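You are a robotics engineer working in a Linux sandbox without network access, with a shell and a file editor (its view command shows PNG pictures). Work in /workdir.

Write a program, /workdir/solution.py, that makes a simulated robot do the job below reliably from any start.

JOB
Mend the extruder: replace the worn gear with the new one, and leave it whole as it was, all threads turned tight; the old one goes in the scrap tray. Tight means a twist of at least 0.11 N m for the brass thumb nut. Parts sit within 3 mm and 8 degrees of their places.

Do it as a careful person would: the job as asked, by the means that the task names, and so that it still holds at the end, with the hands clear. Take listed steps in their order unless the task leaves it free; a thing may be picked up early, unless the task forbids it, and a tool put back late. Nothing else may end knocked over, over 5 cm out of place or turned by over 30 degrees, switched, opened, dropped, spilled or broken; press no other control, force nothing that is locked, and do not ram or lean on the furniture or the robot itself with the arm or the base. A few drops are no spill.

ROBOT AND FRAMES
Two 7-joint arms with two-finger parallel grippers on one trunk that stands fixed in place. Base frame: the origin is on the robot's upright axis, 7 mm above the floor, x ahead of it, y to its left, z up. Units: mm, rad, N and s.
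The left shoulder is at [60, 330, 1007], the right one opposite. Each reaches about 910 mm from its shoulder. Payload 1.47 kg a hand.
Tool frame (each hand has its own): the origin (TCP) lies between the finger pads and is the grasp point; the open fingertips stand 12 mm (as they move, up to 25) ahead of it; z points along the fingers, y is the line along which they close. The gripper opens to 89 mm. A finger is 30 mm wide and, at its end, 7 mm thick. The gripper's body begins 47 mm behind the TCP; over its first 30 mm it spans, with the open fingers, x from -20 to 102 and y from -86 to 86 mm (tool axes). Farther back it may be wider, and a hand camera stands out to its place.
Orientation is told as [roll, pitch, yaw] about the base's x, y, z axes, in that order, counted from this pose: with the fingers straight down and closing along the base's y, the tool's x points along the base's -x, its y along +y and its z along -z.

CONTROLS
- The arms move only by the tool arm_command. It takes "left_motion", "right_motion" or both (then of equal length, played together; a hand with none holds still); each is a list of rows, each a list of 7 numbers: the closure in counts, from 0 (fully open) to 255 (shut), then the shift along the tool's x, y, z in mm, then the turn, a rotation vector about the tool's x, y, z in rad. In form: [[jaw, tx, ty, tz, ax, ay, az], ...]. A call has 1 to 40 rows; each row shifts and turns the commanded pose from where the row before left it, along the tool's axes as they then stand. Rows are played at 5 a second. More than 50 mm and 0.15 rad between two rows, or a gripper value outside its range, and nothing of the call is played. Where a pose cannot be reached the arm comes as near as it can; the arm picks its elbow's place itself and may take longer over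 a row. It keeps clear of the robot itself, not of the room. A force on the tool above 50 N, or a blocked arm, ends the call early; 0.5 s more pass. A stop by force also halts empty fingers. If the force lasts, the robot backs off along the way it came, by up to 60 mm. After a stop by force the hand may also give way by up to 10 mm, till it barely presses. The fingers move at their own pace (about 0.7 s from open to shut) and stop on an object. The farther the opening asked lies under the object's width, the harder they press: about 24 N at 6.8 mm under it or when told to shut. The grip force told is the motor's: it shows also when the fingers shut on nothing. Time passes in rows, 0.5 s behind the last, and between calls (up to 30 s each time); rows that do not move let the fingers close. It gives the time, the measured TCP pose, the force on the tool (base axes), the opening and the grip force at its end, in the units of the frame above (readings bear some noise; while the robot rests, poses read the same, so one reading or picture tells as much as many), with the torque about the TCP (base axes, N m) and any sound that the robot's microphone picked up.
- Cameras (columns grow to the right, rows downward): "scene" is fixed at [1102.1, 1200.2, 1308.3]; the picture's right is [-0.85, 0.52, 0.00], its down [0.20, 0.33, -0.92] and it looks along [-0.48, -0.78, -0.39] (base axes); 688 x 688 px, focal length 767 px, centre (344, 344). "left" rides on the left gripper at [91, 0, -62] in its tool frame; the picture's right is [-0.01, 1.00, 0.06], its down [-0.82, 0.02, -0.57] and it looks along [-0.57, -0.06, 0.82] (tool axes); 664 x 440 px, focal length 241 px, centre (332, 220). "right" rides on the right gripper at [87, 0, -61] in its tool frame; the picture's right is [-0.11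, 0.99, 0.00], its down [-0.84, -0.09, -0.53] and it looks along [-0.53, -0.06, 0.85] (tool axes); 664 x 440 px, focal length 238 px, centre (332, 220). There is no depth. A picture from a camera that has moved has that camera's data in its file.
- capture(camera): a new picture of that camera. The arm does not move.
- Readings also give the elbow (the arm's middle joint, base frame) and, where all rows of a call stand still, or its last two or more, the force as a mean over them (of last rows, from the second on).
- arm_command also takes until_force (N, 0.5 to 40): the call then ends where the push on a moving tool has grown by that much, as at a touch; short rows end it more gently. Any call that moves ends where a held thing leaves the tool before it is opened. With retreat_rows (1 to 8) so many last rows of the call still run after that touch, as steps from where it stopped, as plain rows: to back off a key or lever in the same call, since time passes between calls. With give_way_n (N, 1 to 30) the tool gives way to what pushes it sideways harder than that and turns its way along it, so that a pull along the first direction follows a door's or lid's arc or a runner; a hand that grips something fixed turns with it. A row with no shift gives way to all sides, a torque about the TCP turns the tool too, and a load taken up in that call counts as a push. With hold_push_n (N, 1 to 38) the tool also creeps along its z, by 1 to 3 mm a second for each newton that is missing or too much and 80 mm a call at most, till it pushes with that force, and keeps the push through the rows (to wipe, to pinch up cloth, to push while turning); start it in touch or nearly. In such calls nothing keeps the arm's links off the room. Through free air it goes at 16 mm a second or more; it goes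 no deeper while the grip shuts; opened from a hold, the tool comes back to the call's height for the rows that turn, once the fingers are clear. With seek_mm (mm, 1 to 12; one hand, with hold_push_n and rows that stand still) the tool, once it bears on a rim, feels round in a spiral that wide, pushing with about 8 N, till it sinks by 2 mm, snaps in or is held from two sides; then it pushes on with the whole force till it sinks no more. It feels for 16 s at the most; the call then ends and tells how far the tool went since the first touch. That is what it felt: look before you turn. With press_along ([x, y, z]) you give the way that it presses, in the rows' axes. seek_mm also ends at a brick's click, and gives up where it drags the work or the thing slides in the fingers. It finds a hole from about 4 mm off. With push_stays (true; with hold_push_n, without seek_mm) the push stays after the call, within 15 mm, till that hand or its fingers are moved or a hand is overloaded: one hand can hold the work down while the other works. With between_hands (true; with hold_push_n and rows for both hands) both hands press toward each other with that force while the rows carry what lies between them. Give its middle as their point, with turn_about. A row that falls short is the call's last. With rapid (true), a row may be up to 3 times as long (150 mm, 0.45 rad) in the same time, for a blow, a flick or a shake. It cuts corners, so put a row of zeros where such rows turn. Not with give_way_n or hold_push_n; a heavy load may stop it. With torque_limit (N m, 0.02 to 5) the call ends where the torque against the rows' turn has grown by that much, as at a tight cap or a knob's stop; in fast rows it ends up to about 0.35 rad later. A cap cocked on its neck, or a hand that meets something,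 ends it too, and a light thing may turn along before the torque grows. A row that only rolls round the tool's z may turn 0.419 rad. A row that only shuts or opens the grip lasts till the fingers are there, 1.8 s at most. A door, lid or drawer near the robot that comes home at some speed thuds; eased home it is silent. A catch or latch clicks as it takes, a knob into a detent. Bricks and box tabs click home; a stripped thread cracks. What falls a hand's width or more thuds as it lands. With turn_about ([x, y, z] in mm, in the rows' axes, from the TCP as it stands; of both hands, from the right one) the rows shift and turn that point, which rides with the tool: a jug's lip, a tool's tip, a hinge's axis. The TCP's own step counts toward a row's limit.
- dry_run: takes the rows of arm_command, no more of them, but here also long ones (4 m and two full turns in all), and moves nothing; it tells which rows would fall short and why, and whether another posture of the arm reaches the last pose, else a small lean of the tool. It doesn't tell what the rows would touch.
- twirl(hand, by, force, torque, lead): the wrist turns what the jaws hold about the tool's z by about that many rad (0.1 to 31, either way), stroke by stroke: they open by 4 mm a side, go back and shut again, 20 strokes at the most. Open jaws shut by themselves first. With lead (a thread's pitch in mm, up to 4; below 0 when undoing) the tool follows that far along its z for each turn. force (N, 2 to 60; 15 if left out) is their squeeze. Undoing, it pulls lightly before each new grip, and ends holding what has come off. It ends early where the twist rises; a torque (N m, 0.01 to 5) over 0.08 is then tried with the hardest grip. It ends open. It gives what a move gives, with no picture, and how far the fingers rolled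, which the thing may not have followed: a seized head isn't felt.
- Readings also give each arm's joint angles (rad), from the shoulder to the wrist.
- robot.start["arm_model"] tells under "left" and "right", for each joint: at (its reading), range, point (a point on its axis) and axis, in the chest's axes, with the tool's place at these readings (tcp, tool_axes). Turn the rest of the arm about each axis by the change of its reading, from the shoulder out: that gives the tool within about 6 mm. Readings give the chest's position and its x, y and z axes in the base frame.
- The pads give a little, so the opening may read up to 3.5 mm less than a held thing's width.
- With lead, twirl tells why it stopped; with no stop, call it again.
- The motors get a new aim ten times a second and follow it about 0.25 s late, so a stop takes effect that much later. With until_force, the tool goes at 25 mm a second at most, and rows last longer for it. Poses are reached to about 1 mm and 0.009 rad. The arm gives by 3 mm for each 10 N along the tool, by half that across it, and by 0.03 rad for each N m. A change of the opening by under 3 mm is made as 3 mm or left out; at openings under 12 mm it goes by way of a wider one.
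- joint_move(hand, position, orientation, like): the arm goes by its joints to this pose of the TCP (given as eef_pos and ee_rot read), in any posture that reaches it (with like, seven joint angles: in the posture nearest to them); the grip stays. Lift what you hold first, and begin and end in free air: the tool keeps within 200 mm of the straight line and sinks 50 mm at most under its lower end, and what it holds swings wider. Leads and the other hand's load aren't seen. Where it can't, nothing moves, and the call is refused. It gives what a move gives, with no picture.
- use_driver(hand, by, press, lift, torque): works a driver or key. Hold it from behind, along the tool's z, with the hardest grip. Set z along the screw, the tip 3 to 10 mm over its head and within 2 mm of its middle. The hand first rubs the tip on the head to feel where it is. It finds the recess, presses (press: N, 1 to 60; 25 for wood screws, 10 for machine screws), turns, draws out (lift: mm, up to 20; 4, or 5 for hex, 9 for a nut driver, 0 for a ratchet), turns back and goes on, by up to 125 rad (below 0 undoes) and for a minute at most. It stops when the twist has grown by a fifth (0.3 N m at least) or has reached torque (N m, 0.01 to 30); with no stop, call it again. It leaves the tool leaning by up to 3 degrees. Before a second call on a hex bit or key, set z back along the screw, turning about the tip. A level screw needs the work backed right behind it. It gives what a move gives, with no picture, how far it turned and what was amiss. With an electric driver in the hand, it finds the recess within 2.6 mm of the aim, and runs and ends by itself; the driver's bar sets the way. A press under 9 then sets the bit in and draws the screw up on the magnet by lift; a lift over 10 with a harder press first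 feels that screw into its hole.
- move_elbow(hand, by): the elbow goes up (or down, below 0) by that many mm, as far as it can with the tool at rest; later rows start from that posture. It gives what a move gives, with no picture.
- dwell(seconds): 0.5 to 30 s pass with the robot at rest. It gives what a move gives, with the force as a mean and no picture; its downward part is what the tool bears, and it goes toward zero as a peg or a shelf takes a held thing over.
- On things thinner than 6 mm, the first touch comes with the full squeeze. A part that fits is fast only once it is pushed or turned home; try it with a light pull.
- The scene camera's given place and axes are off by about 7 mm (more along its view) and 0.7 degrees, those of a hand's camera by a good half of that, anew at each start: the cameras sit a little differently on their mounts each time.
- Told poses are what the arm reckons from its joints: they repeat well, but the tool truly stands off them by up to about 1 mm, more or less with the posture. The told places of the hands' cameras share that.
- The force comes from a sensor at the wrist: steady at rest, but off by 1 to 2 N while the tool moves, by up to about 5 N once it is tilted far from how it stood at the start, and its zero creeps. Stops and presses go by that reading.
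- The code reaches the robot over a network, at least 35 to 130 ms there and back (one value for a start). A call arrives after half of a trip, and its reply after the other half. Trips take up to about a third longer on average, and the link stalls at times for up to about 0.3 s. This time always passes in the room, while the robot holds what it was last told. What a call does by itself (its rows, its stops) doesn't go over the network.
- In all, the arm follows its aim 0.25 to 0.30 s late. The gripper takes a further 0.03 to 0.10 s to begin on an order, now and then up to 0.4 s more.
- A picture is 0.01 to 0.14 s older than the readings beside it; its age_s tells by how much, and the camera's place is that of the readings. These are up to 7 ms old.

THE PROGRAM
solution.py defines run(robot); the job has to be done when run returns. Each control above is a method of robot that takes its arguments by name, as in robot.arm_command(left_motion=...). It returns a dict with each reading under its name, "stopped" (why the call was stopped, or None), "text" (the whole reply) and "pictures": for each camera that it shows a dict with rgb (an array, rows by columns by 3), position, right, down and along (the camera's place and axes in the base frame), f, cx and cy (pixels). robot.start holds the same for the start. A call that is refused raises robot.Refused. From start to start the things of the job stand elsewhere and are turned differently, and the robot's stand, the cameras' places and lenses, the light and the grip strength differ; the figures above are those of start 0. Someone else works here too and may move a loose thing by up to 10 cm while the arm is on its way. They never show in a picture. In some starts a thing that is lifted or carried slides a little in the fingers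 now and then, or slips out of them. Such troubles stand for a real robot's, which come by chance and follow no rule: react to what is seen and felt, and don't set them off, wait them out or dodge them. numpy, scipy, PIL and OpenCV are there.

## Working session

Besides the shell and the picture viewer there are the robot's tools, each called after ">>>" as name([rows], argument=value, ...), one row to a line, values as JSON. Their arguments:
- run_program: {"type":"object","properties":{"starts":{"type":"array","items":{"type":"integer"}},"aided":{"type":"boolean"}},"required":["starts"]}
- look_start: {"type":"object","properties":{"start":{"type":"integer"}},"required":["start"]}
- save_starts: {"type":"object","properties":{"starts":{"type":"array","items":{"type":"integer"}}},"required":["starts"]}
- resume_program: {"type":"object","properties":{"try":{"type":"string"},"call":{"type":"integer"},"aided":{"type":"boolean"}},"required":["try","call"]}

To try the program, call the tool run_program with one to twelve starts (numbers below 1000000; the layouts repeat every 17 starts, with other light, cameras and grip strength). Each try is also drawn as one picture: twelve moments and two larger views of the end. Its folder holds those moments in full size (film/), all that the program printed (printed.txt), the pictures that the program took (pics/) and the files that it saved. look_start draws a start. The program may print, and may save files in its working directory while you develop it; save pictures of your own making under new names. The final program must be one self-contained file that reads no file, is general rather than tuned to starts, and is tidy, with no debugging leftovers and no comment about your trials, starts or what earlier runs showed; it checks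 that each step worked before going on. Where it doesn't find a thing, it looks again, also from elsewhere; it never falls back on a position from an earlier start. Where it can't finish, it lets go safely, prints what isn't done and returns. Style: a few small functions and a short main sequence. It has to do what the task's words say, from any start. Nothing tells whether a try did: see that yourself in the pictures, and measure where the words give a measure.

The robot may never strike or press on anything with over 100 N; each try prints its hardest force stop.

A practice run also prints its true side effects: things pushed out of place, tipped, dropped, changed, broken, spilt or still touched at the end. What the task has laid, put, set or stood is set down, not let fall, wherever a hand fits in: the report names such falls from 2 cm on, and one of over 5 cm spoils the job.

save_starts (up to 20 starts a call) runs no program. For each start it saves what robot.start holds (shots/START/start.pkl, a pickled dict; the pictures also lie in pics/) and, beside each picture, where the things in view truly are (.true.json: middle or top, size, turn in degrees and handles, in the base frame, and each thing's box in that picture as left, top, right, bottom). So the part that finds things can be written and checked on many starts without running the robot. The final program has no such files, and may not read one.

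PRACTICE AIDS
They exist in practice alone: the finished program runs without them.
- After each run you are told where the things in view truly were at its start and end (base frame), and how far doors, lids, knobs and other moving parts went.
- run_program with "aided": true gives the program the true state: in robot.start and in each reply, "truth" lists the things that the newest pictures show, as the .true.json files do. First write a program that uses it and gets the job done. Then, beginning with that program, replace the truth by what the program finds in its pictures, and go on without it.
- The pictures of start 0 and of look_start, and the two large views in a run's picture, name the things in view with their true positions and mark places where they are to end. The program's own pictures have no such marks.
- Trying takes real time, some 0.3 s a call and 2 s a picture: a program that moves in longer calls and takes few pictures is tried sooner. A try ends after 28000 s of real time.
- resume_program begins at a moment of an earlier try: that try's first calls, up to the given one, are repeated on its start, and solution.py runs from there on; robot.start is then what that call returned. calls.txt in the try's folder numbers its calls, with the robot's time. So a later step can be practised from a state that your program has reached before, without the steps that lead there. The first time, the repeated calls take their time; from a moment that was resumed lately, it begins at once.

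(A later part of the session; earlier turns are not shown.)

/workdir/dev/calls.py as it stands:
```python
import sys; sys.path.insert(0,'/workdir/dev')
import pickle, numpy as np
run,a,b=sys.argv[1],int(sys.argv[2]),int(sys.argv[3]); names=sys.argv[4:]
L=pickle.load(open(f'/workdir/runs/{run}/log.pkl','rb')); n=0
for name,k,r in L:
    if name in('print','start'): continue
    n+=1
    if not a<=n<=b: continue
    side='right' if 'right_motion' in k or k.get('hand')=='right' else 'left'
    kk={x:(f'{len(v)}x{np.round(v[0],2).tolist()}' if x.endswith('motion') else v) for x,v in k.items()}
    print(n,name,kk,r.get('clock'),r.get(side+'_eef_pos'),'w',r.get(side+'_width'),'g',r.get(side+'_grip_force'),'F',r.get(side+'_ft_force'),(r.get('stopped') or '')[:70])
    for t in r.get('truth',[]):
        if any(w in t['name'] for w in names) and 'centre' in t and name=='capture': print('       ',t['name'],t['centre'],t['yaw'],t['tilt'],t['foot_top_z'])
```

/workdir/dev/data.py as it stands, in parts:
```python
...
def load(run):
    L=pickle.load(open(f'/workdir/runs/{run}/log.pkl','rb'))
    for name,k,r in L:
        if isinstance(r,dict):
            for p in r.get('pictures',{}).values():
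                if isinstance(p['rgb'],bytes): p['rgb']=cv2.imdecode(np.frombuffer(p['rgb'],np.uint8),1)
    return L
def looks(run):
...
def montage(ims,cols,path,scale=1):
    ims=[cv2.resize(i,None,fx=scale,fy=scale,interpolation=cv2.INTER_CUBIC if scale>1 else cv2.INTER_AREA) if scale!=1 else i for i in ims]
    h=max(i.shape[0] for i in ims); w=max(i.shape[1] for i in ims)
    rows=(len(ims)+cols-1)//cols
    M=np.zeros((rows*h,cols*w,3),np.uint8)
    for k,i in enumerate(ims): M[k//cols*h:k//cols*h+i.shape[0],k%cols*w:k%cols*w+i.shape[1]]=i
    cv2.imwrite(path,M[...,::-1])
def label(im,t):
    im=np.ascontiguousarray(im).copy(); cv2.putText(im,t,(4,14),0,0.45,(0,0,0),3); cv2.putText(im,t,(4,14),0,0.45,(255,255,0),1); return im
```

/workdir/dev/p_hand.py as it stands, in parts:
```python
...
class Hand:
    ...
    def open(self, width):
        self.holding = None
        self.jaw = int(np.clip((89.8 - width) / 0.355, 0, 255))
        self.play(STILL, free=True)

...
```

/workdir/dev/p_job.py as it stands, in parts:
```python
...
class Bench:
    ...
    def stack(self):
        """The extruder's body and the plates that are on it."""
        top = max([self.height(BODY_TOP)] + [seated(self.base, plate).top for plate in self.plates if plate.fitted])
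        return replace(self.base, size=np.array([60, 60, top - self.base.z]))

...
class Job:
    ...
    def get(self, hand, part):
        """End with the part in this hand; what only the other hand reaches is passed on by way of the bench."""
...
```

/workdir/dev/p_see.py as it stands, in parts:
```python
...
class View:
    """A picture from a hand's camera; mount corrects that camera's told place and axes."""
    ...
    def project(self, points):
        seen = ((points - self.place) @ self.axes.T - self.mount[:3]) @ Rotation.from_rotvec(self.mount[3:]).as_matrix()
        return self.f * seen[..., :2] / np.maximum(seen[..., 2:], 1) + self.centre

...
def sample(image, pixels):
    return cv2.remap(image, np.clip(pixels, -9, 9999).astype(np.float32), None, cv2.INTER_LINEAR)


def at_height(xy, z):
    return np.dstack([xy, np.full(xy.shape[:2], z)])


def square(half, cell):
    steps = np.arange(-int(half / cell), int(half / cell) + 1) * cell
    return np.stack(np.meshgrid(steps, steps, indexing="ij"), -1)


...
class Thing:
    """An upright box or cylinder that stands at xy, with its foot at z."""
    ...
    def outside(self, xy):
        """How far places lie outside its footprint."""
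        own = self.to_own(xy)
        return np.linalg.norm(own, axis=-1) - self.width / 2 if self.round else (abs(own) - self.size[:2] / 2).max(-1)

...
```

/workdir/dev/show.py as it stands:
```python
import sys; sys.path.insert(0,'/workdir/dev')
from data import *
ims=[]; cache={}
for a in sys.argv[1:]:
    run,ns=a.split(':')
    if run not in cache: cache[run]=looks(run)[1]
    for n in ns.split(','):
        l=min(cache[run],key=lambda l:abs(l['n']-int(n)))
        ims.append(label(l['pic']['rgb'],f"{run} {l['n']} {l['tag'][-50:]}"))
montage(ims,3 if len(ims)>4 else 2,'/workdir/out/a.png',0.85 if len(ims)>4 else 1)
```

>>> save_starts(starts=[240,241,242,243,244,245,246,247,248,249,250,251,252,253,254,255,256,257,258,259])

```text
shots/240: start.pkl, pics/000_scene.true.json, pics/000_right.true.json, pics/000_left.true.json
shots/241: start.pkl, pics/000_scene.true.json, pics/000_right.true.json, pics/000_left.true.json
shots/242: start.pkl, pics/000_scene.true.json, pics/000_right.true.json, pics/000_left.true.json
shots/243: start.pkl, pics/000_scene.true.json, pics/000_right.true.json, pics/000_left.true.json
shots/244: start.pkl, 
shots/245: start.pkl, pics/000_scene.true.json, pics/000_right.true.json, pics/000_left.true.json
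shots/246: start.pkl, pics/000_scene.true.json, pics/000_right.true.json, pics/000_left.true.json
shots/247: start.pkl, pics/000_scene.true.json, pics/000_right.true.json, pics/000_left.true.json
shots/248: start.pkl, pics/000_scene.true.json, pics/000_right.true.json, pics/000_left.true.json
shots/249: start.pkl, pics/000_scene.true.json, pics/000_right.true.json, pics/000_left.true.json
shots/250: start.pkl, pics/000_scene.true.json, pics/000_right.true.json, pics/000_left.true.json
shots/251: start.pkl, pics/000_scene.true.json, pics/000_right.true.json, pics/000_left.true.json
shots/252: start.pkl, pics/000_scene.true.json, pics/000_right.true.json, pics/000_left.true.json
shots/253: start.pkl, pics/000_scene.true.json, pics/000_right.true.json, pics/000_left.true.json
shots/254: start.pkl, pics/000_scene.true.json, pics/000_right.true.json, pics/000_left.true.json
shots/255: start.pkl, pics/000_scene.true.json, pics/000_right.true.json, pics/000_left.true.json
shots/256: start.pkl, pics/000_scene.true.json, pics/000_right.true.json, pics/000_left.true.json
shots/257: start.pkl, pics/000_scene.true.json, pics/000_right.true.json, pics/000_left.true.json
shots/258: start.pkl, pics/000_scene.true.json, pics/000_right.true.json, pics/000_left.true.json
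shots/259: start.pkl, pics/000_scene.true.json, pics/000_right.true.json, pics/000_left.true.json
```

>>> save_starts(starts=[260,261,262,263,264,265,266,267,268,269,270,271,272,273,274,275,276,277,278,100])

```text
shots/260: start.pkl, pics/000_scene.true.json, pics/000_right.true.json, pics/000_left.true.json
shots/261: start.pkl, pics/000_scene.true.json, pics/000_right.true.json, pics/000_left.true.json
shots/262: start.pkl, pics/000_scene.true.json, pics/000_right.true.json, pics/000_left.true.json
shots/263: start.pkl, pics/000_scene.true.json, pics/000_right.true.json, pics/000_left.true.json
shots/264: start.pkl, pics/000_scene.true.json, pics/000_right.true.json, pics/000_left.true.json
shots/265: start.pkl, pics/000_scene.true.json, pics/000_right.true.json, pics/000_left.true.json
shots/266: start.pkl, pics/000_scene.true.json, pics/000_right.true.json, pics/000_left.true.json
shots/267: start.pkl, pics/000_scene.true.json, pics/000_right.true.json, pics/000_left.true.json
shots/268: start.pkl, pics/000_scene.true.json, pics/000_right.true.json, pics/000_left.true.json
shots/269: start.pkl, pics/000_scene.true.json, pics/000_right.true.json, pics/000_left.true.json
shots/270: start.pkl, pics/000_scene.true.json, pics/000_right.true.json, pics/000_left.true.json
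shots/271: start.pkl, pics/000_scene.true.json, pics/000_right.true.json, pics/000_left.true.json
shots/272: start.pkl, pics/000_scene.true.json, pics/000_right.true.json, pics/000_left.true.json
shots/273: start.pkl, pics/000_scene.true.json, pics/000_right.true.json, pics/000_left.true.json
shots/274: start.pkl, pics/000_scene.true.json, pics/000_right.true.json, pics/000_left.true.json
shots/275: start.pkl, pics/000_scene.true.json, pics/000_right.true.json, pics/000_left.true.json
shots/276: start.pkl, pics/000_scene.true.json, pics/000_right.true.json, pics/000_left.true.json
shots/277: start.pkl, pics/000_scene.true.json, pics/000_right.true.json, pics/000_left.true.json
shots/278: start.pkl, pics/000_scene.true.json, pics/000_right.true.json, pics/000_left.true.json
shots/100: start.pkl, pics/000_scene.true.json, pics/000_right.true.json, pics/000_left.true.json
```

```bash
cd /workdir; python3 - <<'E'
import sys; sys.path.insert(0,'dev')
from lib import *
st,K=looks('017_start100')
for k in K:
    v=View(k['pic'],np.zeros(6)); P=at_height(square(45,3)+[672,-191],875); px=v.project(P)
    t=sample(v.tone,px).reshape(-1,3); print(k['n'],[np.percentile(t[:,i],[5,50,95]).round(2).tolist() for i in range(3)])
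E
python3 -c "
import json;print(json.dumps(json.load(open('/workdir/shots/100/pics/000_left.true.json')))[:2500])"
```

```text
5 [[0.72, 0.78, 0.88], [0.12, 0.19, 0.27], [-0.84, -0.54, -0.48]]
8 [[0.66, 0.75, 0.81], [0.07, 0.18, 0.23], [-0.85, -0.67, -0.56]]
12 [[0.0, 0.0, 0.0], [0.0, 0.0, 0.0], [0.0, 0.0, 0.0]]
15 [[0.0, 0.0, 0.0], [0.0, 0.0, 0.0], [0.0, 0.0, 0.0]]
18 [[0.0, 0.0, 0.0], [0.0, 0.0, 0.0], [0.0, 0.0, 0.0]]
21 [[0.0, 0.71, 0.79], [0.0, 0.16, 0.23], [-1.01, -0.64, 0.0]]
29 [[0.0, 0.67, 0.78], [0.0, 0.14, 0.22], [-1.02, -0.63, 0.0]]
33 [[0.7, 0.75, 0.83], [0.12, 0.18, 0.24], [-1.03, -0.72, -0.62]]
36 [[0.0, 0.0, 0.74], [0.0, 0.0, 0.17], [-0.78, 0.0, 0.0]]
39 [[0.65, 0.71, 0.76], [0.09, 0.14, 0.19], [-0.95, -0.7, -0.59]]
{"time_s": 0.0, "things": [{"name": "extruder", "centre": [694.0, 273.0, 912.0], "size": [122.0, 104.0, 101.0], "yaw": -88.0, "tilt": 0, "foot_top_z": [862.0, 963.0], "box": [274, 264, 330, 304]}, {"name": "new gear", "centre": [640.0, 65.0, 873.0], "size": [14.0, 14.0, 15.0], "yaw": -102.0, "tilt": 0, "foot_top_z": [865.0, 880.0], "box": [205, 270, 214, 279]}, {"name": "gear cover", "centre": [694.0, 273.0, 926.0], "size": [47.0, 47.0, 16.0], "yaw": -88.0, "tilt": 0, "foot_top_z": [918.0, 934.0], "box": [289, 291, 314, 311]}, {"name": "finned cooler", "centre": [694.0, 273.0, 940.0], "size": [47.0, 47.0, 11.0], "yaw": -88.0, "tilt": 0, "foot_top_z": [934.0, 945.0], "box": [289, 297, 314, 315]}, {"name": "cooling fan", "centre": [694.0, 273.0, 951.0], "size": [47.0, 47.0, 10.0], "yaw": -88.0, "tilt": 0, "foot_top_z": [945.0, 956.0], "box": [288, 301, 314, 322]}, {"name": "brass thumb nut", "centre": [676.0, 290.0, 963.0], "size": [16.0, 16.0, 12.0], "yaw": 26.0, "tilt": 0, "foot_top_z": [957.0, 969.0], "box": [304, 306, 313, 315]}, {"name": "brass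 thumb nut", "centre": [713.0, 255.0, 962.0], "size": [16.0, 16.0, 12.0], "yaw": -88.0, "tilt": 0, "foot_top_z": [956.0, 968.0], "box": [289, 319, 298, 328]}, {"name": "scrap tray", "top": [672.0, -191.0, 866.0], "size": [107.0, 107.0], "yaw": -104.0}]}
```

```bash
cd /workdir; cat > dev/col2.py <<'E'
import sys,json; sys.path.insert(0,'/workdir/dev')
from lib import *
rows=[]; crops=[]
for d in sorted(glob.glob('shots/*'),key=lambda d:int(d[6:])):
    s=pickle.load(open(d+'/start.pkl','rb')); T={}
    for f in glob.glob(d+'/pics/*.true.json'):
        for t in json.load(open(f))['things']:
            if 'centre' in t or t['name'] not in T: T[t['name']]=t
    if 'extruder' not in T: continue
    for cam in('left','right'):
        v=View(s['pictures'][cam],np.zeros(6)); r={'id':d[6:]+cam[0]}
        def tones(P):
            px=v.project(P); ok=(px[...,0]>3)&(px[...,0]<660)&(px[...,1]>3)&(px[...,1]<436)
            return sample(v.tone,px)[ok]
        def med(name,t,sel,n=15):
            t=t[sel(t)] if len(t) else t
            if len(t)>n: r[name]=np.median(t,0)
        z=T['extruder']['foot_top_z'][0]
        if 'scrap tray' in T:
            c=T['scrap tray'].get('centre') or T['scrap tray']['top']; med('red',tones(at_height(square(40,3)+c[:2],z+10)),lambda t:t[:,0]>0.2,300)
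        if 'new gear' in T:
            c=T['new gear']['centre']; med('green',tones(at_height(square(40,3)+c[:2],z+5)),lambda t:(t[:,0]<-0.25)&(t[:,2]>-1.2),200)
            r['tilt']=T['new gear']['tilt']
        e=T['extruder']; b=Thing('b','',np.array(e['size'],float)*[1,1,0.075],False,np.array(e['centre'][:2]),z,np.radians(e['yaw']))
        g=square(70,3)+b.xy; P=at_height(g,b.top); m=(b.outside(g)<-10)&(g[...,0]<b.xy[0]-30)
        med('base',tones(P[m][None]),lambda t:t[:,2]>-1.3,20)
        P=np.stack(np.meshgrid([b.xy[0]-27],b.xy[1]+np.arange(-25,25.),z+np.arange(40,95.)),-1).reshape(1,-1,3)
        t=tones(P)
        if len(t): med('orange',t,lambda t:(t[:,0]>0.15)&(t[:,0]>0.8*np.percentile(t[:,0],95)),100)
        rows.append(r)
pickle.dump(rows,open('/tmp/col2.pkl','wb'))
for n in('red','green','base','orange'):
    R=[r for r in rows if n in r]; A=np.array([r[n] for r in R]); print(n,len(A))
    for i in range(3):
        o=np.argsort(A[:,i]); print('  ',np.percentile(A[:,i],[0,2,10,50,90,98,100]).round(2),[R[j]['id'] for j in o[:3]],[R[j]['id'] for j in o[-3:]])
print({r.get('tilt') for r in rows})
E
python3 dev/col2.py
```

```text
red 201
   [0.62 0.67 0.72 0.83 0.93 1.   1.02] ['226r', '254r', '221l'] ['275r', '275l', '229l']
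   [-0.53 -0.46 -0.39 -0.2   0.    0.11  0.2 ] ['202r', '39l', '235r'] ['276r', '100r', '100l']
   [-0.71 -0.67 -0.57 -0.39 -0.22 -0.13 -0.08] ['228l', '9r', '262l'] ['49r', '238l', '0r']
green 209
   [-0.8  -0.77 -0.74 -0.67 -0.61 -0.59 -0.58] ['276l', '240l', '257r'] ['259r', '249l', '29r']
   [0.02 0.05 0.1  0.16 0.25 0.29 0.33] ['226r', '256l', '210r'] ['272l', '275l', '235r']
   [-0.79 -0.71 -0.59 -0.4  -0.24 -0.11  0.13] ['214l', '271l', '16l'] ['32r', '253l', '11l']
base 212
   [-0.34 -0.3  -0.28 -0.25 -0.21 -0.2  -0.07] ['242l', '219r', '2r'] ['49r', '249r', '274r']
   [-0.49 -0.45 -0.42 -0.35 -0.3  -0.25 -0.18] ['269r', '203l', '229r'] ['49r', '272l', '274r']
   [-1.09 -0.58 -0.48 -0.3  -0.12  0.01  0.41] ['274r', '240r', '254l'] ['11l', '32r', '242l']
orange 205
   [0.2  0.29 0.33 0.38 0.44 0.48 0.52] ['33r', '16r', '214r'] ['272l', '262r', '243l']
   [0.1  0.14 0.21 0.38 0.64 0.81 0.9 ] ['211l', '263l', '16r'] ['215l', '271l', '225l']
   [-0.62 -0.56 -0.45 -0.28 -0.08  0.06  0.29] ['252l', '9l', '269r'] ['49r', '253l', '11l']
{0}
```

```bash
cd /workdir; sed -n '/put_on:new gear/,$p' runs/017_start102/trace.txt | cut -c1-160; python3 dev/calls.py 017_start102 150 190 | cut -c1-220
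```

```text
[127] > put_on:new gear
[128] < best_grip:right:new gear 1.18 0
[128] > locate:right:new gear
[134]    find spares tray True [635.  -74.1] w 91.1 m 0.76 
[134]    find new gear True [638.4 -86.4] w 15.0 m 0.99 
[134]    find new gear True [638.4 -86.4] w 15.0 m 0.99 
[134] > pick:right:new gear
[134] > aim_camera:right:new gear
[137]    find new gear True [632.  -91.9] w 15.0 m 0.99 
[137]    find new gear True [632.  -91.9] w 15.0 m 0.99 
[140]    find new gear True [639.7 -87.5] w 15.0 m 0.98 
[140]    find new gear True [639.7 -87.5] w 15.0 m 0.98 
[143]    find new gear True [640.6 -87.2] w 15.0 m 0.96 
[143]    find new gear True [640.6 -87.2] w 15.0 m 0.96 
[143] < best_grip:right:new gear 1.31 0
[143] > straight_over:right
[148]    find new gear True [635.1 -90.2] w 15.0 m 0.95 
[148]    find new gear True [635.1 -90.2] w 15.0 m 0.95 
[151] < free_spot:new gear [520. 132.] -3.4
[151] > set_down:right:new gear
[151] > straight_over:right
[154]    met 6.0 short of aim
[157] < best_grip:left:new gear -0.0 0
[157] > locate:left:new gear
[163]    find scrap tray True [599.4  93.2] w 114.3 m 0.55 
[163]    find new gear True [519.5 133.5] w 15.0 m 0.85 
[163]    find new gear True [519.5 133.5] w 15.0 m 0.85 
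[163] > pick:left:new gear
[163] < best_grip:left:new gear 3.01 0
[163] > straight_over:left
[168]    find new gear False [519.5 133.5] w 15.0 m 0.00 
[168] Trying again: the new gear is no longer there.
[168] > put_on:new gear
[170] < best_grip:left:new gear 3.01 0
[170] > locate:left:new gear
[173]    find scrap tray False [599.4  93.2] w 114.3 m 0.29 
[173]    find new gear True [529.6 179.6] w 15.0 m 1.00 
[173]    find new gear True [529.6 179.6] w 15.0 m 1.00 
[173] > pick:left:new gear
[173] < best_grip:left:new gear 2.35 0
[173] > straight_over:left
[178]    find new gear True [530.  179.2] w 15.0 m 0.98 
[178]    find new gear True [530.  179.2] w 15.0 m 0.98 
[182] Trying again: the new gear slipped out of the fingers.
[183]   KEY heard thud, thud, thud
[183] > put_on:new gear
[184] < best_grip:left:new gear 2.35 0
[184] > locate:left:new gear
[187]    find new gear False [529.3 180.4] w 15.0 m 0.00 
[190]    find new gear False [529.3 180.4] w 15.0 m 0.00 
[193]    find new gear False [529.3 180.4] w 15.0 m 0.00 
[196]    find new gear False [529.3 180.4] w 15.0 m 0.00 
[196] Stopped: the new gear is nowhere to be seen. Not done: put on new gear, put on cover, put on cooler, put on fan, put on thumb nut, put on thumb nut, tight
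[196] > stand_clear
150 arm_command {'right_motion': '8x[179.0, -0.01, 0.01, 4.12, -0.0, -0.0, 0.0]', 'until_force': 3} 487.2 [634.7, -90.3, 887.2] w 26.9 g 0.2 F [-0.4, -0.1, 0.1] 
151 arm_command {'right_motion': '1x[255.0, 0.0, 0.0, 0.0, 0.0, 0.0, 0.0]'} 488.2 [634.8, -90.3, 887.1] w 14.3 g 28.3 F [-0.5, -0.1, 0.1] 
152 arm_command {'right_motion': '4x[255.0, 0.13, 0.16, -31.6, 0.0, -0.0, -0.0]'} 489.8 [633.7, -89.9, 1013.1] w 14.3 g 28.2 F [-0.6, 0.0, 0.2] 
153 arm_command {'right_motion': '13x[255.0, -14.27, 12.86, -0.03, -0.0, 0.0, -0.12]'} 493.1 [521.4, 131.9, 1013.3] w 14.3 g 28.2 F [-0.1, -0.6, -0.6] 
154 arm_command {'right_motion': '31x[255.0, -0.01, 0.0, 4.4, -0.0, -0.0, 0.0]', 'until_force': 3} 500.1 [521.0, 132.5, 883.1] w 14.3 g 27.6 F [-0.3, -0.2, 0.6] stopped in row 31 (right hand): the force on the tool chang
155 arm_command {'right_motion': '1x[179.0, 0.0, 0.0, 0.0, 0.0, 0.0, 0.0]'} 501.1 [520.9, 132.5, 882.9] w 26.9 g 0.0 F [-0.4, -0.2, 0.2] 
156 arm_command {'right_motion': '4x[179.0, 0.1, -0.03, -32.62, -0.0, -0.0, 0.0]'} 502.4 [521.0, 131.7, 1012.9] w 26.9 g 0.0 F [-0.2, -0.2, -0.6] 
157 arm_command {'left_motion': '1x[55.0, 0.0, 0.0, 0.0, 0.0, 0.0, 0.0]'} 503.6 [359.6, 412.4, 1169.6] w 70.0 g 0.1 F [0.6, -0.6, 0.1] 
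158 arm_command {'right_motion': '6x[179.0, -19.84, 6.18, -26.1, -0.0, 0.0, -0.0]'} 505.6 [396.8, 127.4, 1170.6] w 26.9 g 0.1 F [-0.8, -0.3, 0.7] 
159 arm_command {'right_motion': '16x[179.0, 6.71, 33.14, -0.02, -0.0, 0.0, 0.07]'} 509.4 [361.9, -412.6, 1171.3] w 26.9 g 0.1 F [-0.3, 0.2, 0.0] 
160 arm_command {'left_motion': '9x[55.0, 27.12, 15.87, 0.1, 0.0, -0.0, 0.09]'} 511.8 [399.8, 132.8, 1169.5] w 70.0 g 0.0 F [1.0, -0.1, 0.3] 
161 arm_command {'left_motion': '12x[55.0, -1.25, -10.04, 13.0, 0.0, 0.0, 0.12]'} 514.8 [521.1, 132.0, 1013.3] w 70.0 g 0.0 F [0.5, -0.5, 0.4] 
162 dwell {'seconds': 0.5} 515.8 [521.1, 132.0, 1013.3] w 70.0 g 0.0 F [0.4, -0.3, 0.3] 
163 capture {'camera': 'left'} None None w None g None F None 
164 arm_command {'left_motion': '24x[55.0, 0.07, 0.06, -0.01, -0.0, -0.0, -0.13]'} 521.6 [519.8, 133.9, 1013.4] w 70.0 g 0.1 F [0.5, -0.2, 0.2] 
165 arm_command {'left_motion': '1x[179.0, 0.0, 0.0, 0.0, 0.0, 0.0, 0.0]'} 522.8 [519.8, 133.9, 1013.4] w 26.9 g 0.0 F [0.5, -0.2, 0.1] 
166 arm_command {'left_motion': '21x[179.0, -0.0, 0.01, 4.3, -0.0, -0.0, 0.0]', 'until_force': 6} 527.5 [519.8, 133.9, 923.8] w 26.9 g 0.1 F [0.7, -0.4, 0.3] 
167 dwell {'seconds': 0.5} 528.6 [519.8, 134.1, 923.7] w 26.9 g 0.1 F [0.5, -0.4, 0.3] 
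168 capture {'camera': 'left'} None None w None g None F None 
169 arm_command {'left_motion': '3x[179.0, 0.0, -0.07, -29.97, -0.0, -0.0, 0.0]'} 529.9 [518.8, 134.4, 1012.7] w 26.9 g 0.0 F [0.6, -0.4, -0.1] 
170 arm_command {'left_motion': '1x[55.0, 0.0, 0.0, 0.0, 0.0, 0.0, 0.0]'} 531.1 [518.9, 134.1, 1012.8] w 70.0 g 0.1 F [0.5, -0.3, 0.1] 
171 arm_command {'left_motion': '1x[55.0, 0.5, 0.56, -0.55, 0.0, -0.0, -0.0]'} 531.9 [519.8, 133.6, 1014.0] w 70.0 g 0.0 F [0.6, -0.5, 0.2] 
172 dwell {'seconds': 0.5} 533.0 [519.8, 133.6, 1014.1] w 70.0 g 0.0 F [0.4, -0.6, 0.2] 
173 capture {'camera': 'left'} None None w None g None F None 
174 arm_command {'left_motion': '6x[55.0, 0.57, -7.82, 0.07, -0.0, -0.0, 0.11]'} 535.1 [529.2, 179.7, 1012.9] w 70.0 g 0.0 F [0.5, -0.7, 0.2] 
175 arm_command {'left_motion': '1x[179.0, 0.0, 0.0, 0.0, 0.0, 0.0, 0.0]'} 536.3 [529.1, 179.2, 1012.9] w 27.2 g 0.0 F [0.5, -0.7, 0.3] 
176 arm_command {'left_motion': '20x[179.0, -0.0, -0.02, 4.5, 0.0, -0.0, -0.0]', 'until_force': 6} 540.9 [529.0, 179.4, 923.0] w 26.9 g 0.1 F [0.4, -0.4, 0.4] 
177 dwell {'seconds': 0.5} 542.0 [529.0, 179.4, 923.2] w 26.9 g 0.0 F [0.3, -0.3, 0.2] 
178 capture {'camera': 'left'} None None w None g None F None 
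179 arm_command {'left_motion': '1x[179.0, 0.81, -0.49, 6.0, -0.0, 0.0, 0.01]'} 543.0 [530.5, 179.4, 916.9] w 26.9 g 0.0 F [0.5, -0.4, 0.2] 
180 arm_command {'left_motion': '8x[179.0, 0.0, -0.01, 4.24, 0.0, 0.0, 0.0]', 'until_force': 3} 545.2 [530.4, 179.5, 883.2] w 26.9 g 0.1 F [0.6, -0.5, 0.1] 
181 arm_command {'left_motion': '1x[255.0, 0.0, 0.0, 0.0, 0.0, 0.0, 0.0]'} 546.4 [530.3, 179.5, 883.3] w 14.3 g 28.0 F [0.4, -0.2, 0.4] 
182 arm_command {'left_motion': '4x[255.0, -0.1, -0.1, -32.55, -0.0, 0.0, -0.0]'} 547.8 [529.3, 180.4, 1013.8] w 9.5 g 2.5 F [0.4, -0.3, 0.0] 
183 arm_command {'left_motion': '1x[198.0, 0.0, 0.0, 0.0, 0.0, 0.0, 0.0]'} 548.7 [530.0, 180.1, 1014.1] w 19.9 g 0.1 F [0.4, -0.5, 0.2] 
184 arm_command {'left_motion': '1x[55.0, 0.0, 0.0, 0.0, 0.0, 0.0, 0.0]'} 550.1 [529.9, 180.0, 1014.0] w 69.2 g 0.0 F [0.3, -0.4, 0.1] 
185 arm_command {'left_motion': '1x[55.0, -0.7, 0.15, 0.44, 0.0, -0.0, 0.0]'} 551.0 [529.9, 179.9, 1013.0] w 69.2 g 0.1 F [0.3, -0.3, 0.2] 
186 dwell {'seconds': 0.5} 552.0 [529.9, 180.0, 1013.1] w 69.2 g 0.1 F [0.3, -0.3, 0.2] 
187 capture {'camera': 'left'} None None w None g None F None 
188 arm_command {'left_motion': '18x[55.0, -0.03, -0.0, -3.35, -0.0, -0.0, 0.13]'} 556.4 [529.6, 180.9, 1074.8] w 69.2 g 0.2 F [0.6, -0.4, 0.1] 
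189 dwell {'seconds': 0.5} 557.4 [529.3, 180.8, 1074.4] w 69.2 g 0.1 F [0.4, -0.2, 0.2] 
190 capture {'camera': 'left'} None None w None g None F None 
```

View /workdir/runs/017_start102/film.png

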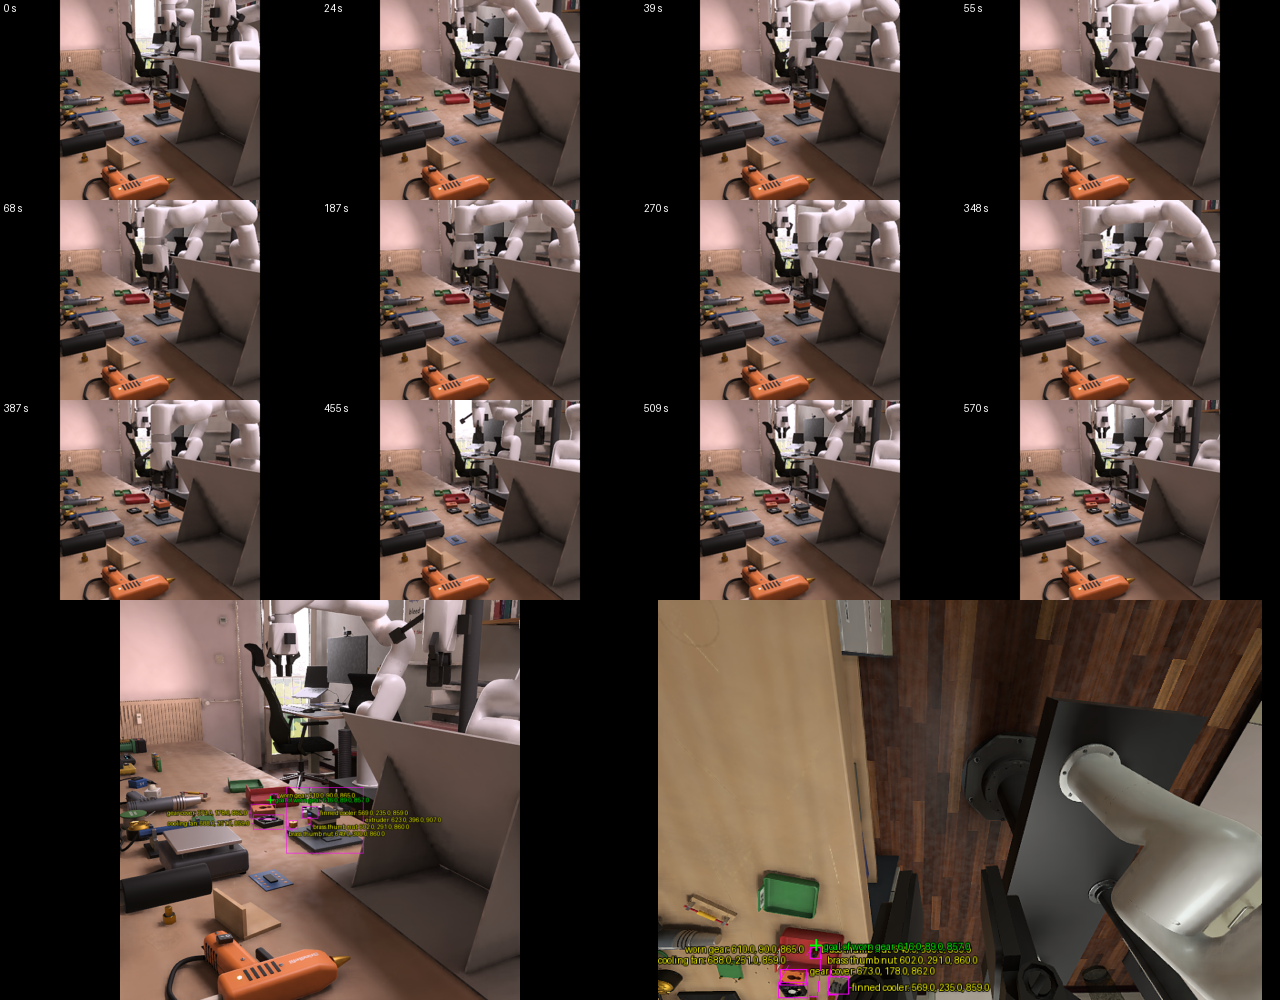

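```bash
cd /workdir; awk -F'[][]' '($2>=45 && $2<=100) || ($2>=285 && $2<=407)' runs/017_start107/trace.txt | cut -c1-160; python3 dev/calls.py 017_start107 52 62 | cut -c1-260; python3 dev/show.py 017_start107:65,70,75,84,89,315
```

```text
[46] > lay_aside:thumb nut
[46] > take_off:thumb nut
[50]    find extruder True [586.2 162.7] w 120.2 m 0.78 
[50]    find thumb nut True [569.5 180.2] w 16.0 m 0.87 
[55]   twirl -17.98 [568.5, 180.6, 986.4]
[56]   twirl -15.71 [568.5, 180.4, 987.7]
[57]   STOP it has come off its thread and is still held
[57]   twirl -3.14 [568.0, 180.9, 993.7]
[58] < free_spot:thumb nut [608.  68.] -4.63
[58] > set_down:left:thumb nut
[58] > straight_over:left
[60]   KEY heard thud
[60]   STOP stopped in row 23 (left hand): the held thing left the tool; the commanded pose is now the measured one
[60] Trying again: the thumb nut slipped out of the fingers.
[61] > lay_aside:thumb nut
[62] < best_grip:left:thumb nut 1.6 -9
[62] > locate:left:thumb nut
[65]    find thumb nut True [593.4  91.5] w 16.0 m 0.72 
[65]    find thumb nut True [593.5  91.5] w 16.0 m 0.69 
[65] > pick:left:thumb nut
[65] < best_grip:left:thumb nut 1.6 -9
[65] > straight_over:left
[70]    find thumb nut True [595.2  91.7] w 16.0 m 0.86 
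[70]    find thumb nut True [595.2  91.7] w 16.0 m 0.86 
[79] Trying again: the thumb nut had to be slid clear.
[79] > lay_aside:thumb nut
[81] < best_grip:left:thumb nut 2.0 0
[81] > locate:left:thumb nut
[84]    find thumb nut True [591.5  71.1] w 16.0 m 0.72 
[84]    find thumb nut True [591.5  71.1] w 16.0 m 0.72 
[84] > pick:left:thumb nut
[84] < best_grip:left:thumb nut 1.35 0
[84] > straight_over:left
[89]    find thumb nut True [590.4  71.6] w 16.0 m 0.64 
[89]    find thumb nut True [590.4  71.6] w 16.0 m 0.64 
[92] < free_spot:thumb nut [608.  68.] -4.63
[92] > set_down:left:thumb nut
[92] > straight_over:left
[95]    met 5.1 short of aim
[97] > lay_aside:fan
[97] > take_off:fan
[285] < best_grip:left:fan 1.01 0
[285] > locate:left:fan
[288]    find fan True [536.3 290.1] w 46.2 m 0.97 
[288]    find fan True [536.3 290.1] w 46.2 m 0.97 
[288] > pick:left:fan
[288] < best_grip:left:fan 1.01 0
[288] > straight_over:left
[293]    find fan True [535.8 289.6] w 46.2 m 1.00 
[293]    find fan True [535.8 289.6] w 46.2 m 1.00 
[300]    find extruder True [584.7 163.2] w 120.2 m 0.66 
[302]    met 23.6 short of aim
[303]   KEY the left tool went since the first touch [1.9, -0.3, -16.8]
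[303]   STOP stopped in row 3 (left hand): it sank and bears again, or is held from two sides; the commanded pose is now the measured one
[305] > put_on:thumb nut
[307] < best_grip:left:thumb nut 0.09 0
[307] > locate:left:thumb nut
[310]    find thumb nut True [495.2 139.4] w 16.0 m 0.86 
[310]    find thumb nut True [495.2 139.4] w 16.0 m 0.86 
[310] > pick:left:thumb nut
[310] < best_grip:left:thumb nut 0.09 0
[310] > straight_over:left
[315]    find thumb nut False [495.2 139.4] w 16.0 m 0.00 
[315] Trying again: the thumb nut is no longer there.
[315] > put_on:thumb nut
[317] < best_grip:left:thumb nut 0.09 0
[317] > locate:left:thumb nut
[320]    find thumb nut True [506.5 231.5] w 16.0 m 0.84 
[320]    find thumb nut True [506.5 231.5] w 16.0 m 0.84 
[320] > pick:left:thumb nut
[320] < best_grip:left:thumb nut 0.62 0
[320] > straight_over:left
[325]    find thumb nut True [506.5 231.5] w 16.0 m 0.85 
[325]    find thumb nut True [506.5 231.6] w 16.0 m 0.85 
[332]    find extruder True [585.  163.1] w 120.2 m 0.76 
[335]    met 8.7 short of aim
[335] > start_thread
[338] < start_thread True
[340] > put_on:thumb nut
[342] < best_grip:left:thumb nut 1.52 0
[342] > locate:left:thumb nut
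[345]    find thumb nut True [608.5  67.2] w 16.0 m 0.75 
[345]    find thumb nut True [608.5  67.2] w 16.0 m 0.76 
[345] > pick:left:thumb nut
[345] < best_grip:left:thumb nut 1.52 0
[345] > straight_over:left
[350]    find thumb nut True [608.2  67.6] w 16.0 m 0.72 
[350]    find thumb nut True [608.2  67.6] w 16.0 m 0.70 
[357]    find extruder True [585.  162.9] w 120.2 m 0.71 
[359]    met 12.2 short of aim
[360]   KEY the left tool went since the first touch [0.2, 17.1, -10.2]
[360]   STOP stopped in row 3 (left hand): it sank and bears again, or is held from two sides; the commanded pose is now the measured one
[360] > start_thread
[363] < start_thread True
[365] > tighten:thumb nut
[370]    find extruder True [579.  164.7] w 120.2 m 0.75 
[370]    find thumb nut True [599.3 149.1] w 16.0 m 0.95 
[374]   twirl 19.02 [599.4, 149.4, 986.0]
[375]   STOP the twist at the wrist rose to the torque asked for
[375]   twirl 12.62 [599.7, 148.6, 984.0]
[375] > touch_nut:thumb nut
[379]    met 25.3 short of aim
[379] < touch_nut:thumb nut 0.28
[379] > tighten:thumb nut
[384]    find extruder True [579.6 164.7] w 120.2 m 0.74 
[384]    find thumb nut False [560.8 181. ] w 16.0 m 0.00 
[389]   STOP the jaws are shut, and hold nothing
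[389]   twirl 0.0 [561.5, 181.0, 988.4]
[390]   STOP the jaws are shut, and hold nothing
[390]   twirl 0.0 [561.5, 181.0, 988.4]
[391]   STOP the jaws are shut, and hold nothing
[391]   twirl 0.0 [561.5, 181.0, 988.4]
[392]   STOP the jaws are shut, and hold nothing
[392]   twirl 0.0 [561.5, 181.0, 988.4]
[392] Trying again: the thumb nut did not come tight.
[393] > tighten:thumb nut
[398]    find extruder True [579.7 164.8] w 120.2 m 0.75 
[398]    find thumb nut False [560.9 181.1] w 16.0 m 0.00 
[402]   STOP the jaws are shut, and hold nothing
[402]   twirl 0.0 [560.6, 181.6, 987.6]
[403]   STOP the jaws are shut, and hold nothing
[403]   twirl 0.0 [560.6, 181.6, 987.6]
[404]   STOP the jaws are shut, and hold nothing
[404]   twirl 0.0 [560.6, 181.6, 987.6]
[405]   STOP the jaws are shut, and hold nothing
[405]   twirl 0.0 [560.6, 181.6, 987.6]
[405] Trying again: the thumb nut did not come tight.
[406] > tighten:thumb nut
52 arm_command {'left_motion': '1x[176.0, 13.94, 18.55, 10.04, 0.0, 0.0, 0.0]'} 204.3 [569.5, 180.4, 1004.3] w 28.0 g 0.1 F [-0.1, -0.1, -0.3] 
53 arm_command {'left_motion': '5x[176.0, 0.01, 0.0, 4.05, -0.0, 0.0, -0.0]', 'until_force': 6} 205.9 [569.2, 180.1, 984.0] w 28.0 g 0.1 F [-0.2, 0.2, -0.2] 
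54 arm_command {'left_motion': '1x[255.0, 0.0, 0.0, 0.0, 0.0, 0.0, 0.0]'} 207.0 [569.1, 180.8, 984.1] w 16.0 g 28.0 F [-1.2, 2.6, 0.1] 
55 twirl {'hand': 'left', 'by': -31, 'lead': -0.7, 'torque': 0.6, 'force': 20} 271.8 [568.5, 180.6, 986.4] w 24.8 g 0.0 F [-0.2, 0.1, -0.5] 
56 twirl {'hand': 'left', 'by': -31, 'lead': -0.7, 'torque': 0.6, 'force': 20} 342.0 [568.5, 180.4, 987.7] w 24.8 g 0.0 F [-0.4, -0.1, -0.4] 
57 twirl {'hand': 'left', 'by': -31, 'lead': -0.7, 'torque': 0.6, 'force': 20} 358.4 [568.0, 180.9, 993.7] w 15.6 g 28.4 F [-0.5, 0.1, -0.8] it has come off its thread and is still held
58 arm_command {'left_motion': '1x[255.0, 0.01, 0.05, -2.83, 0.02, -0.0, -0.0]', 'until_force': 10} 359.3 [568.0, 180.9, 995.7] w 15.6 g 28.2 F [-0.3, 0.1, -0.8] 
59 arm_command {'left_motion': '1x[255.0, -0.03, 0.0, -18.19, 0.0, 0.0, 0.0]'} 360.2 [567.3, 181.0, 1013.9] w 15.6 g 27.9 F [-0.3, -0.1, -0.5] 
60 arm_command {'left_motion': '30x[255.0, -3.59, -1.76, -0.0, 0.0, 0.0, 0.13]'} 365.2 [598.0, 98.1, 1014.4] w 0.0 g 22.6 F [-0.3, 0.1, -0.7] stopped in row 23 (left hand): the held thing left the tool; the comma
61 arm_command {'left_motion': '1x[224.0, 0.0, 0.0, 0.0, 0.0, 0.0, 0.0]'} 366.3 [597.8, 98.6, 1014.3] w 10.8 g 0.2 F [-0.4, 0.0, -0.4] 
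62 arm_command {'left_motion': '1x[55.0, 0.0, 0.0, 0.0, 0.0, 0.0, 0.0]'} 367.5 [597.7, 98.3, 1014.1] w 70.0 g 0.0 F [-0.4, 0.0, -0.7] 
```

View /workdir/out/a.png

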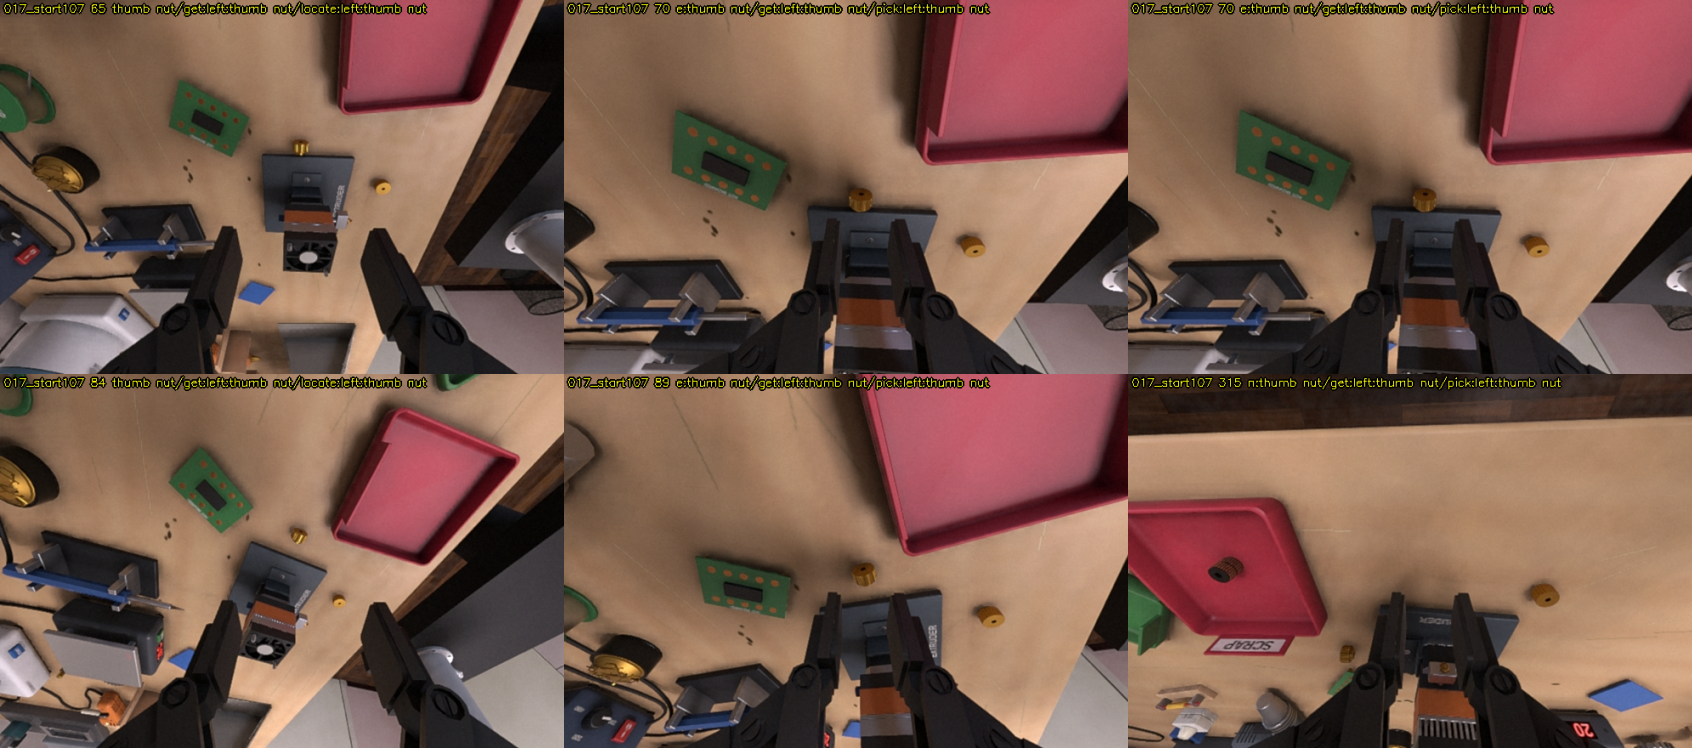

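```bash
cd /workdir; cat > dev/zoom.py <<'E'
import sys; sys.path.insert(0,'/workdir/dev')
from lib import *
ims=[]
for run in sys.argv[2:]:
    st,K=looks(run)
    for k in K:
        last=k['tag'].split('/')[-1]
        if last.startswith('pick') and any(w in last for w in sys.argv[1].split(',')):
            v=View(k['pic'],np.zeros(6)); c=v.project(np.array(k['last'][k['side']+'_eef_pos'])-[0,0,60])
            h=35 if ('nut' in last or 'gear' in last) else 80
            ims.append(label(cv2.resize(cv2.getRectSubPix(k['pic']['rgb'],(2*h,2*h),(float(c[0]),float(c[1]))),(280,280),interpolation=cv2.INTER_CUBIC),f"{run[9:]} {k['n']} {last[5:]}"))
montage(ims,6,'out/a.png')
E
python3 dev/zoom.py nut,gear,fan,co 017_start107 017_start103
```

```text
(no output)
```

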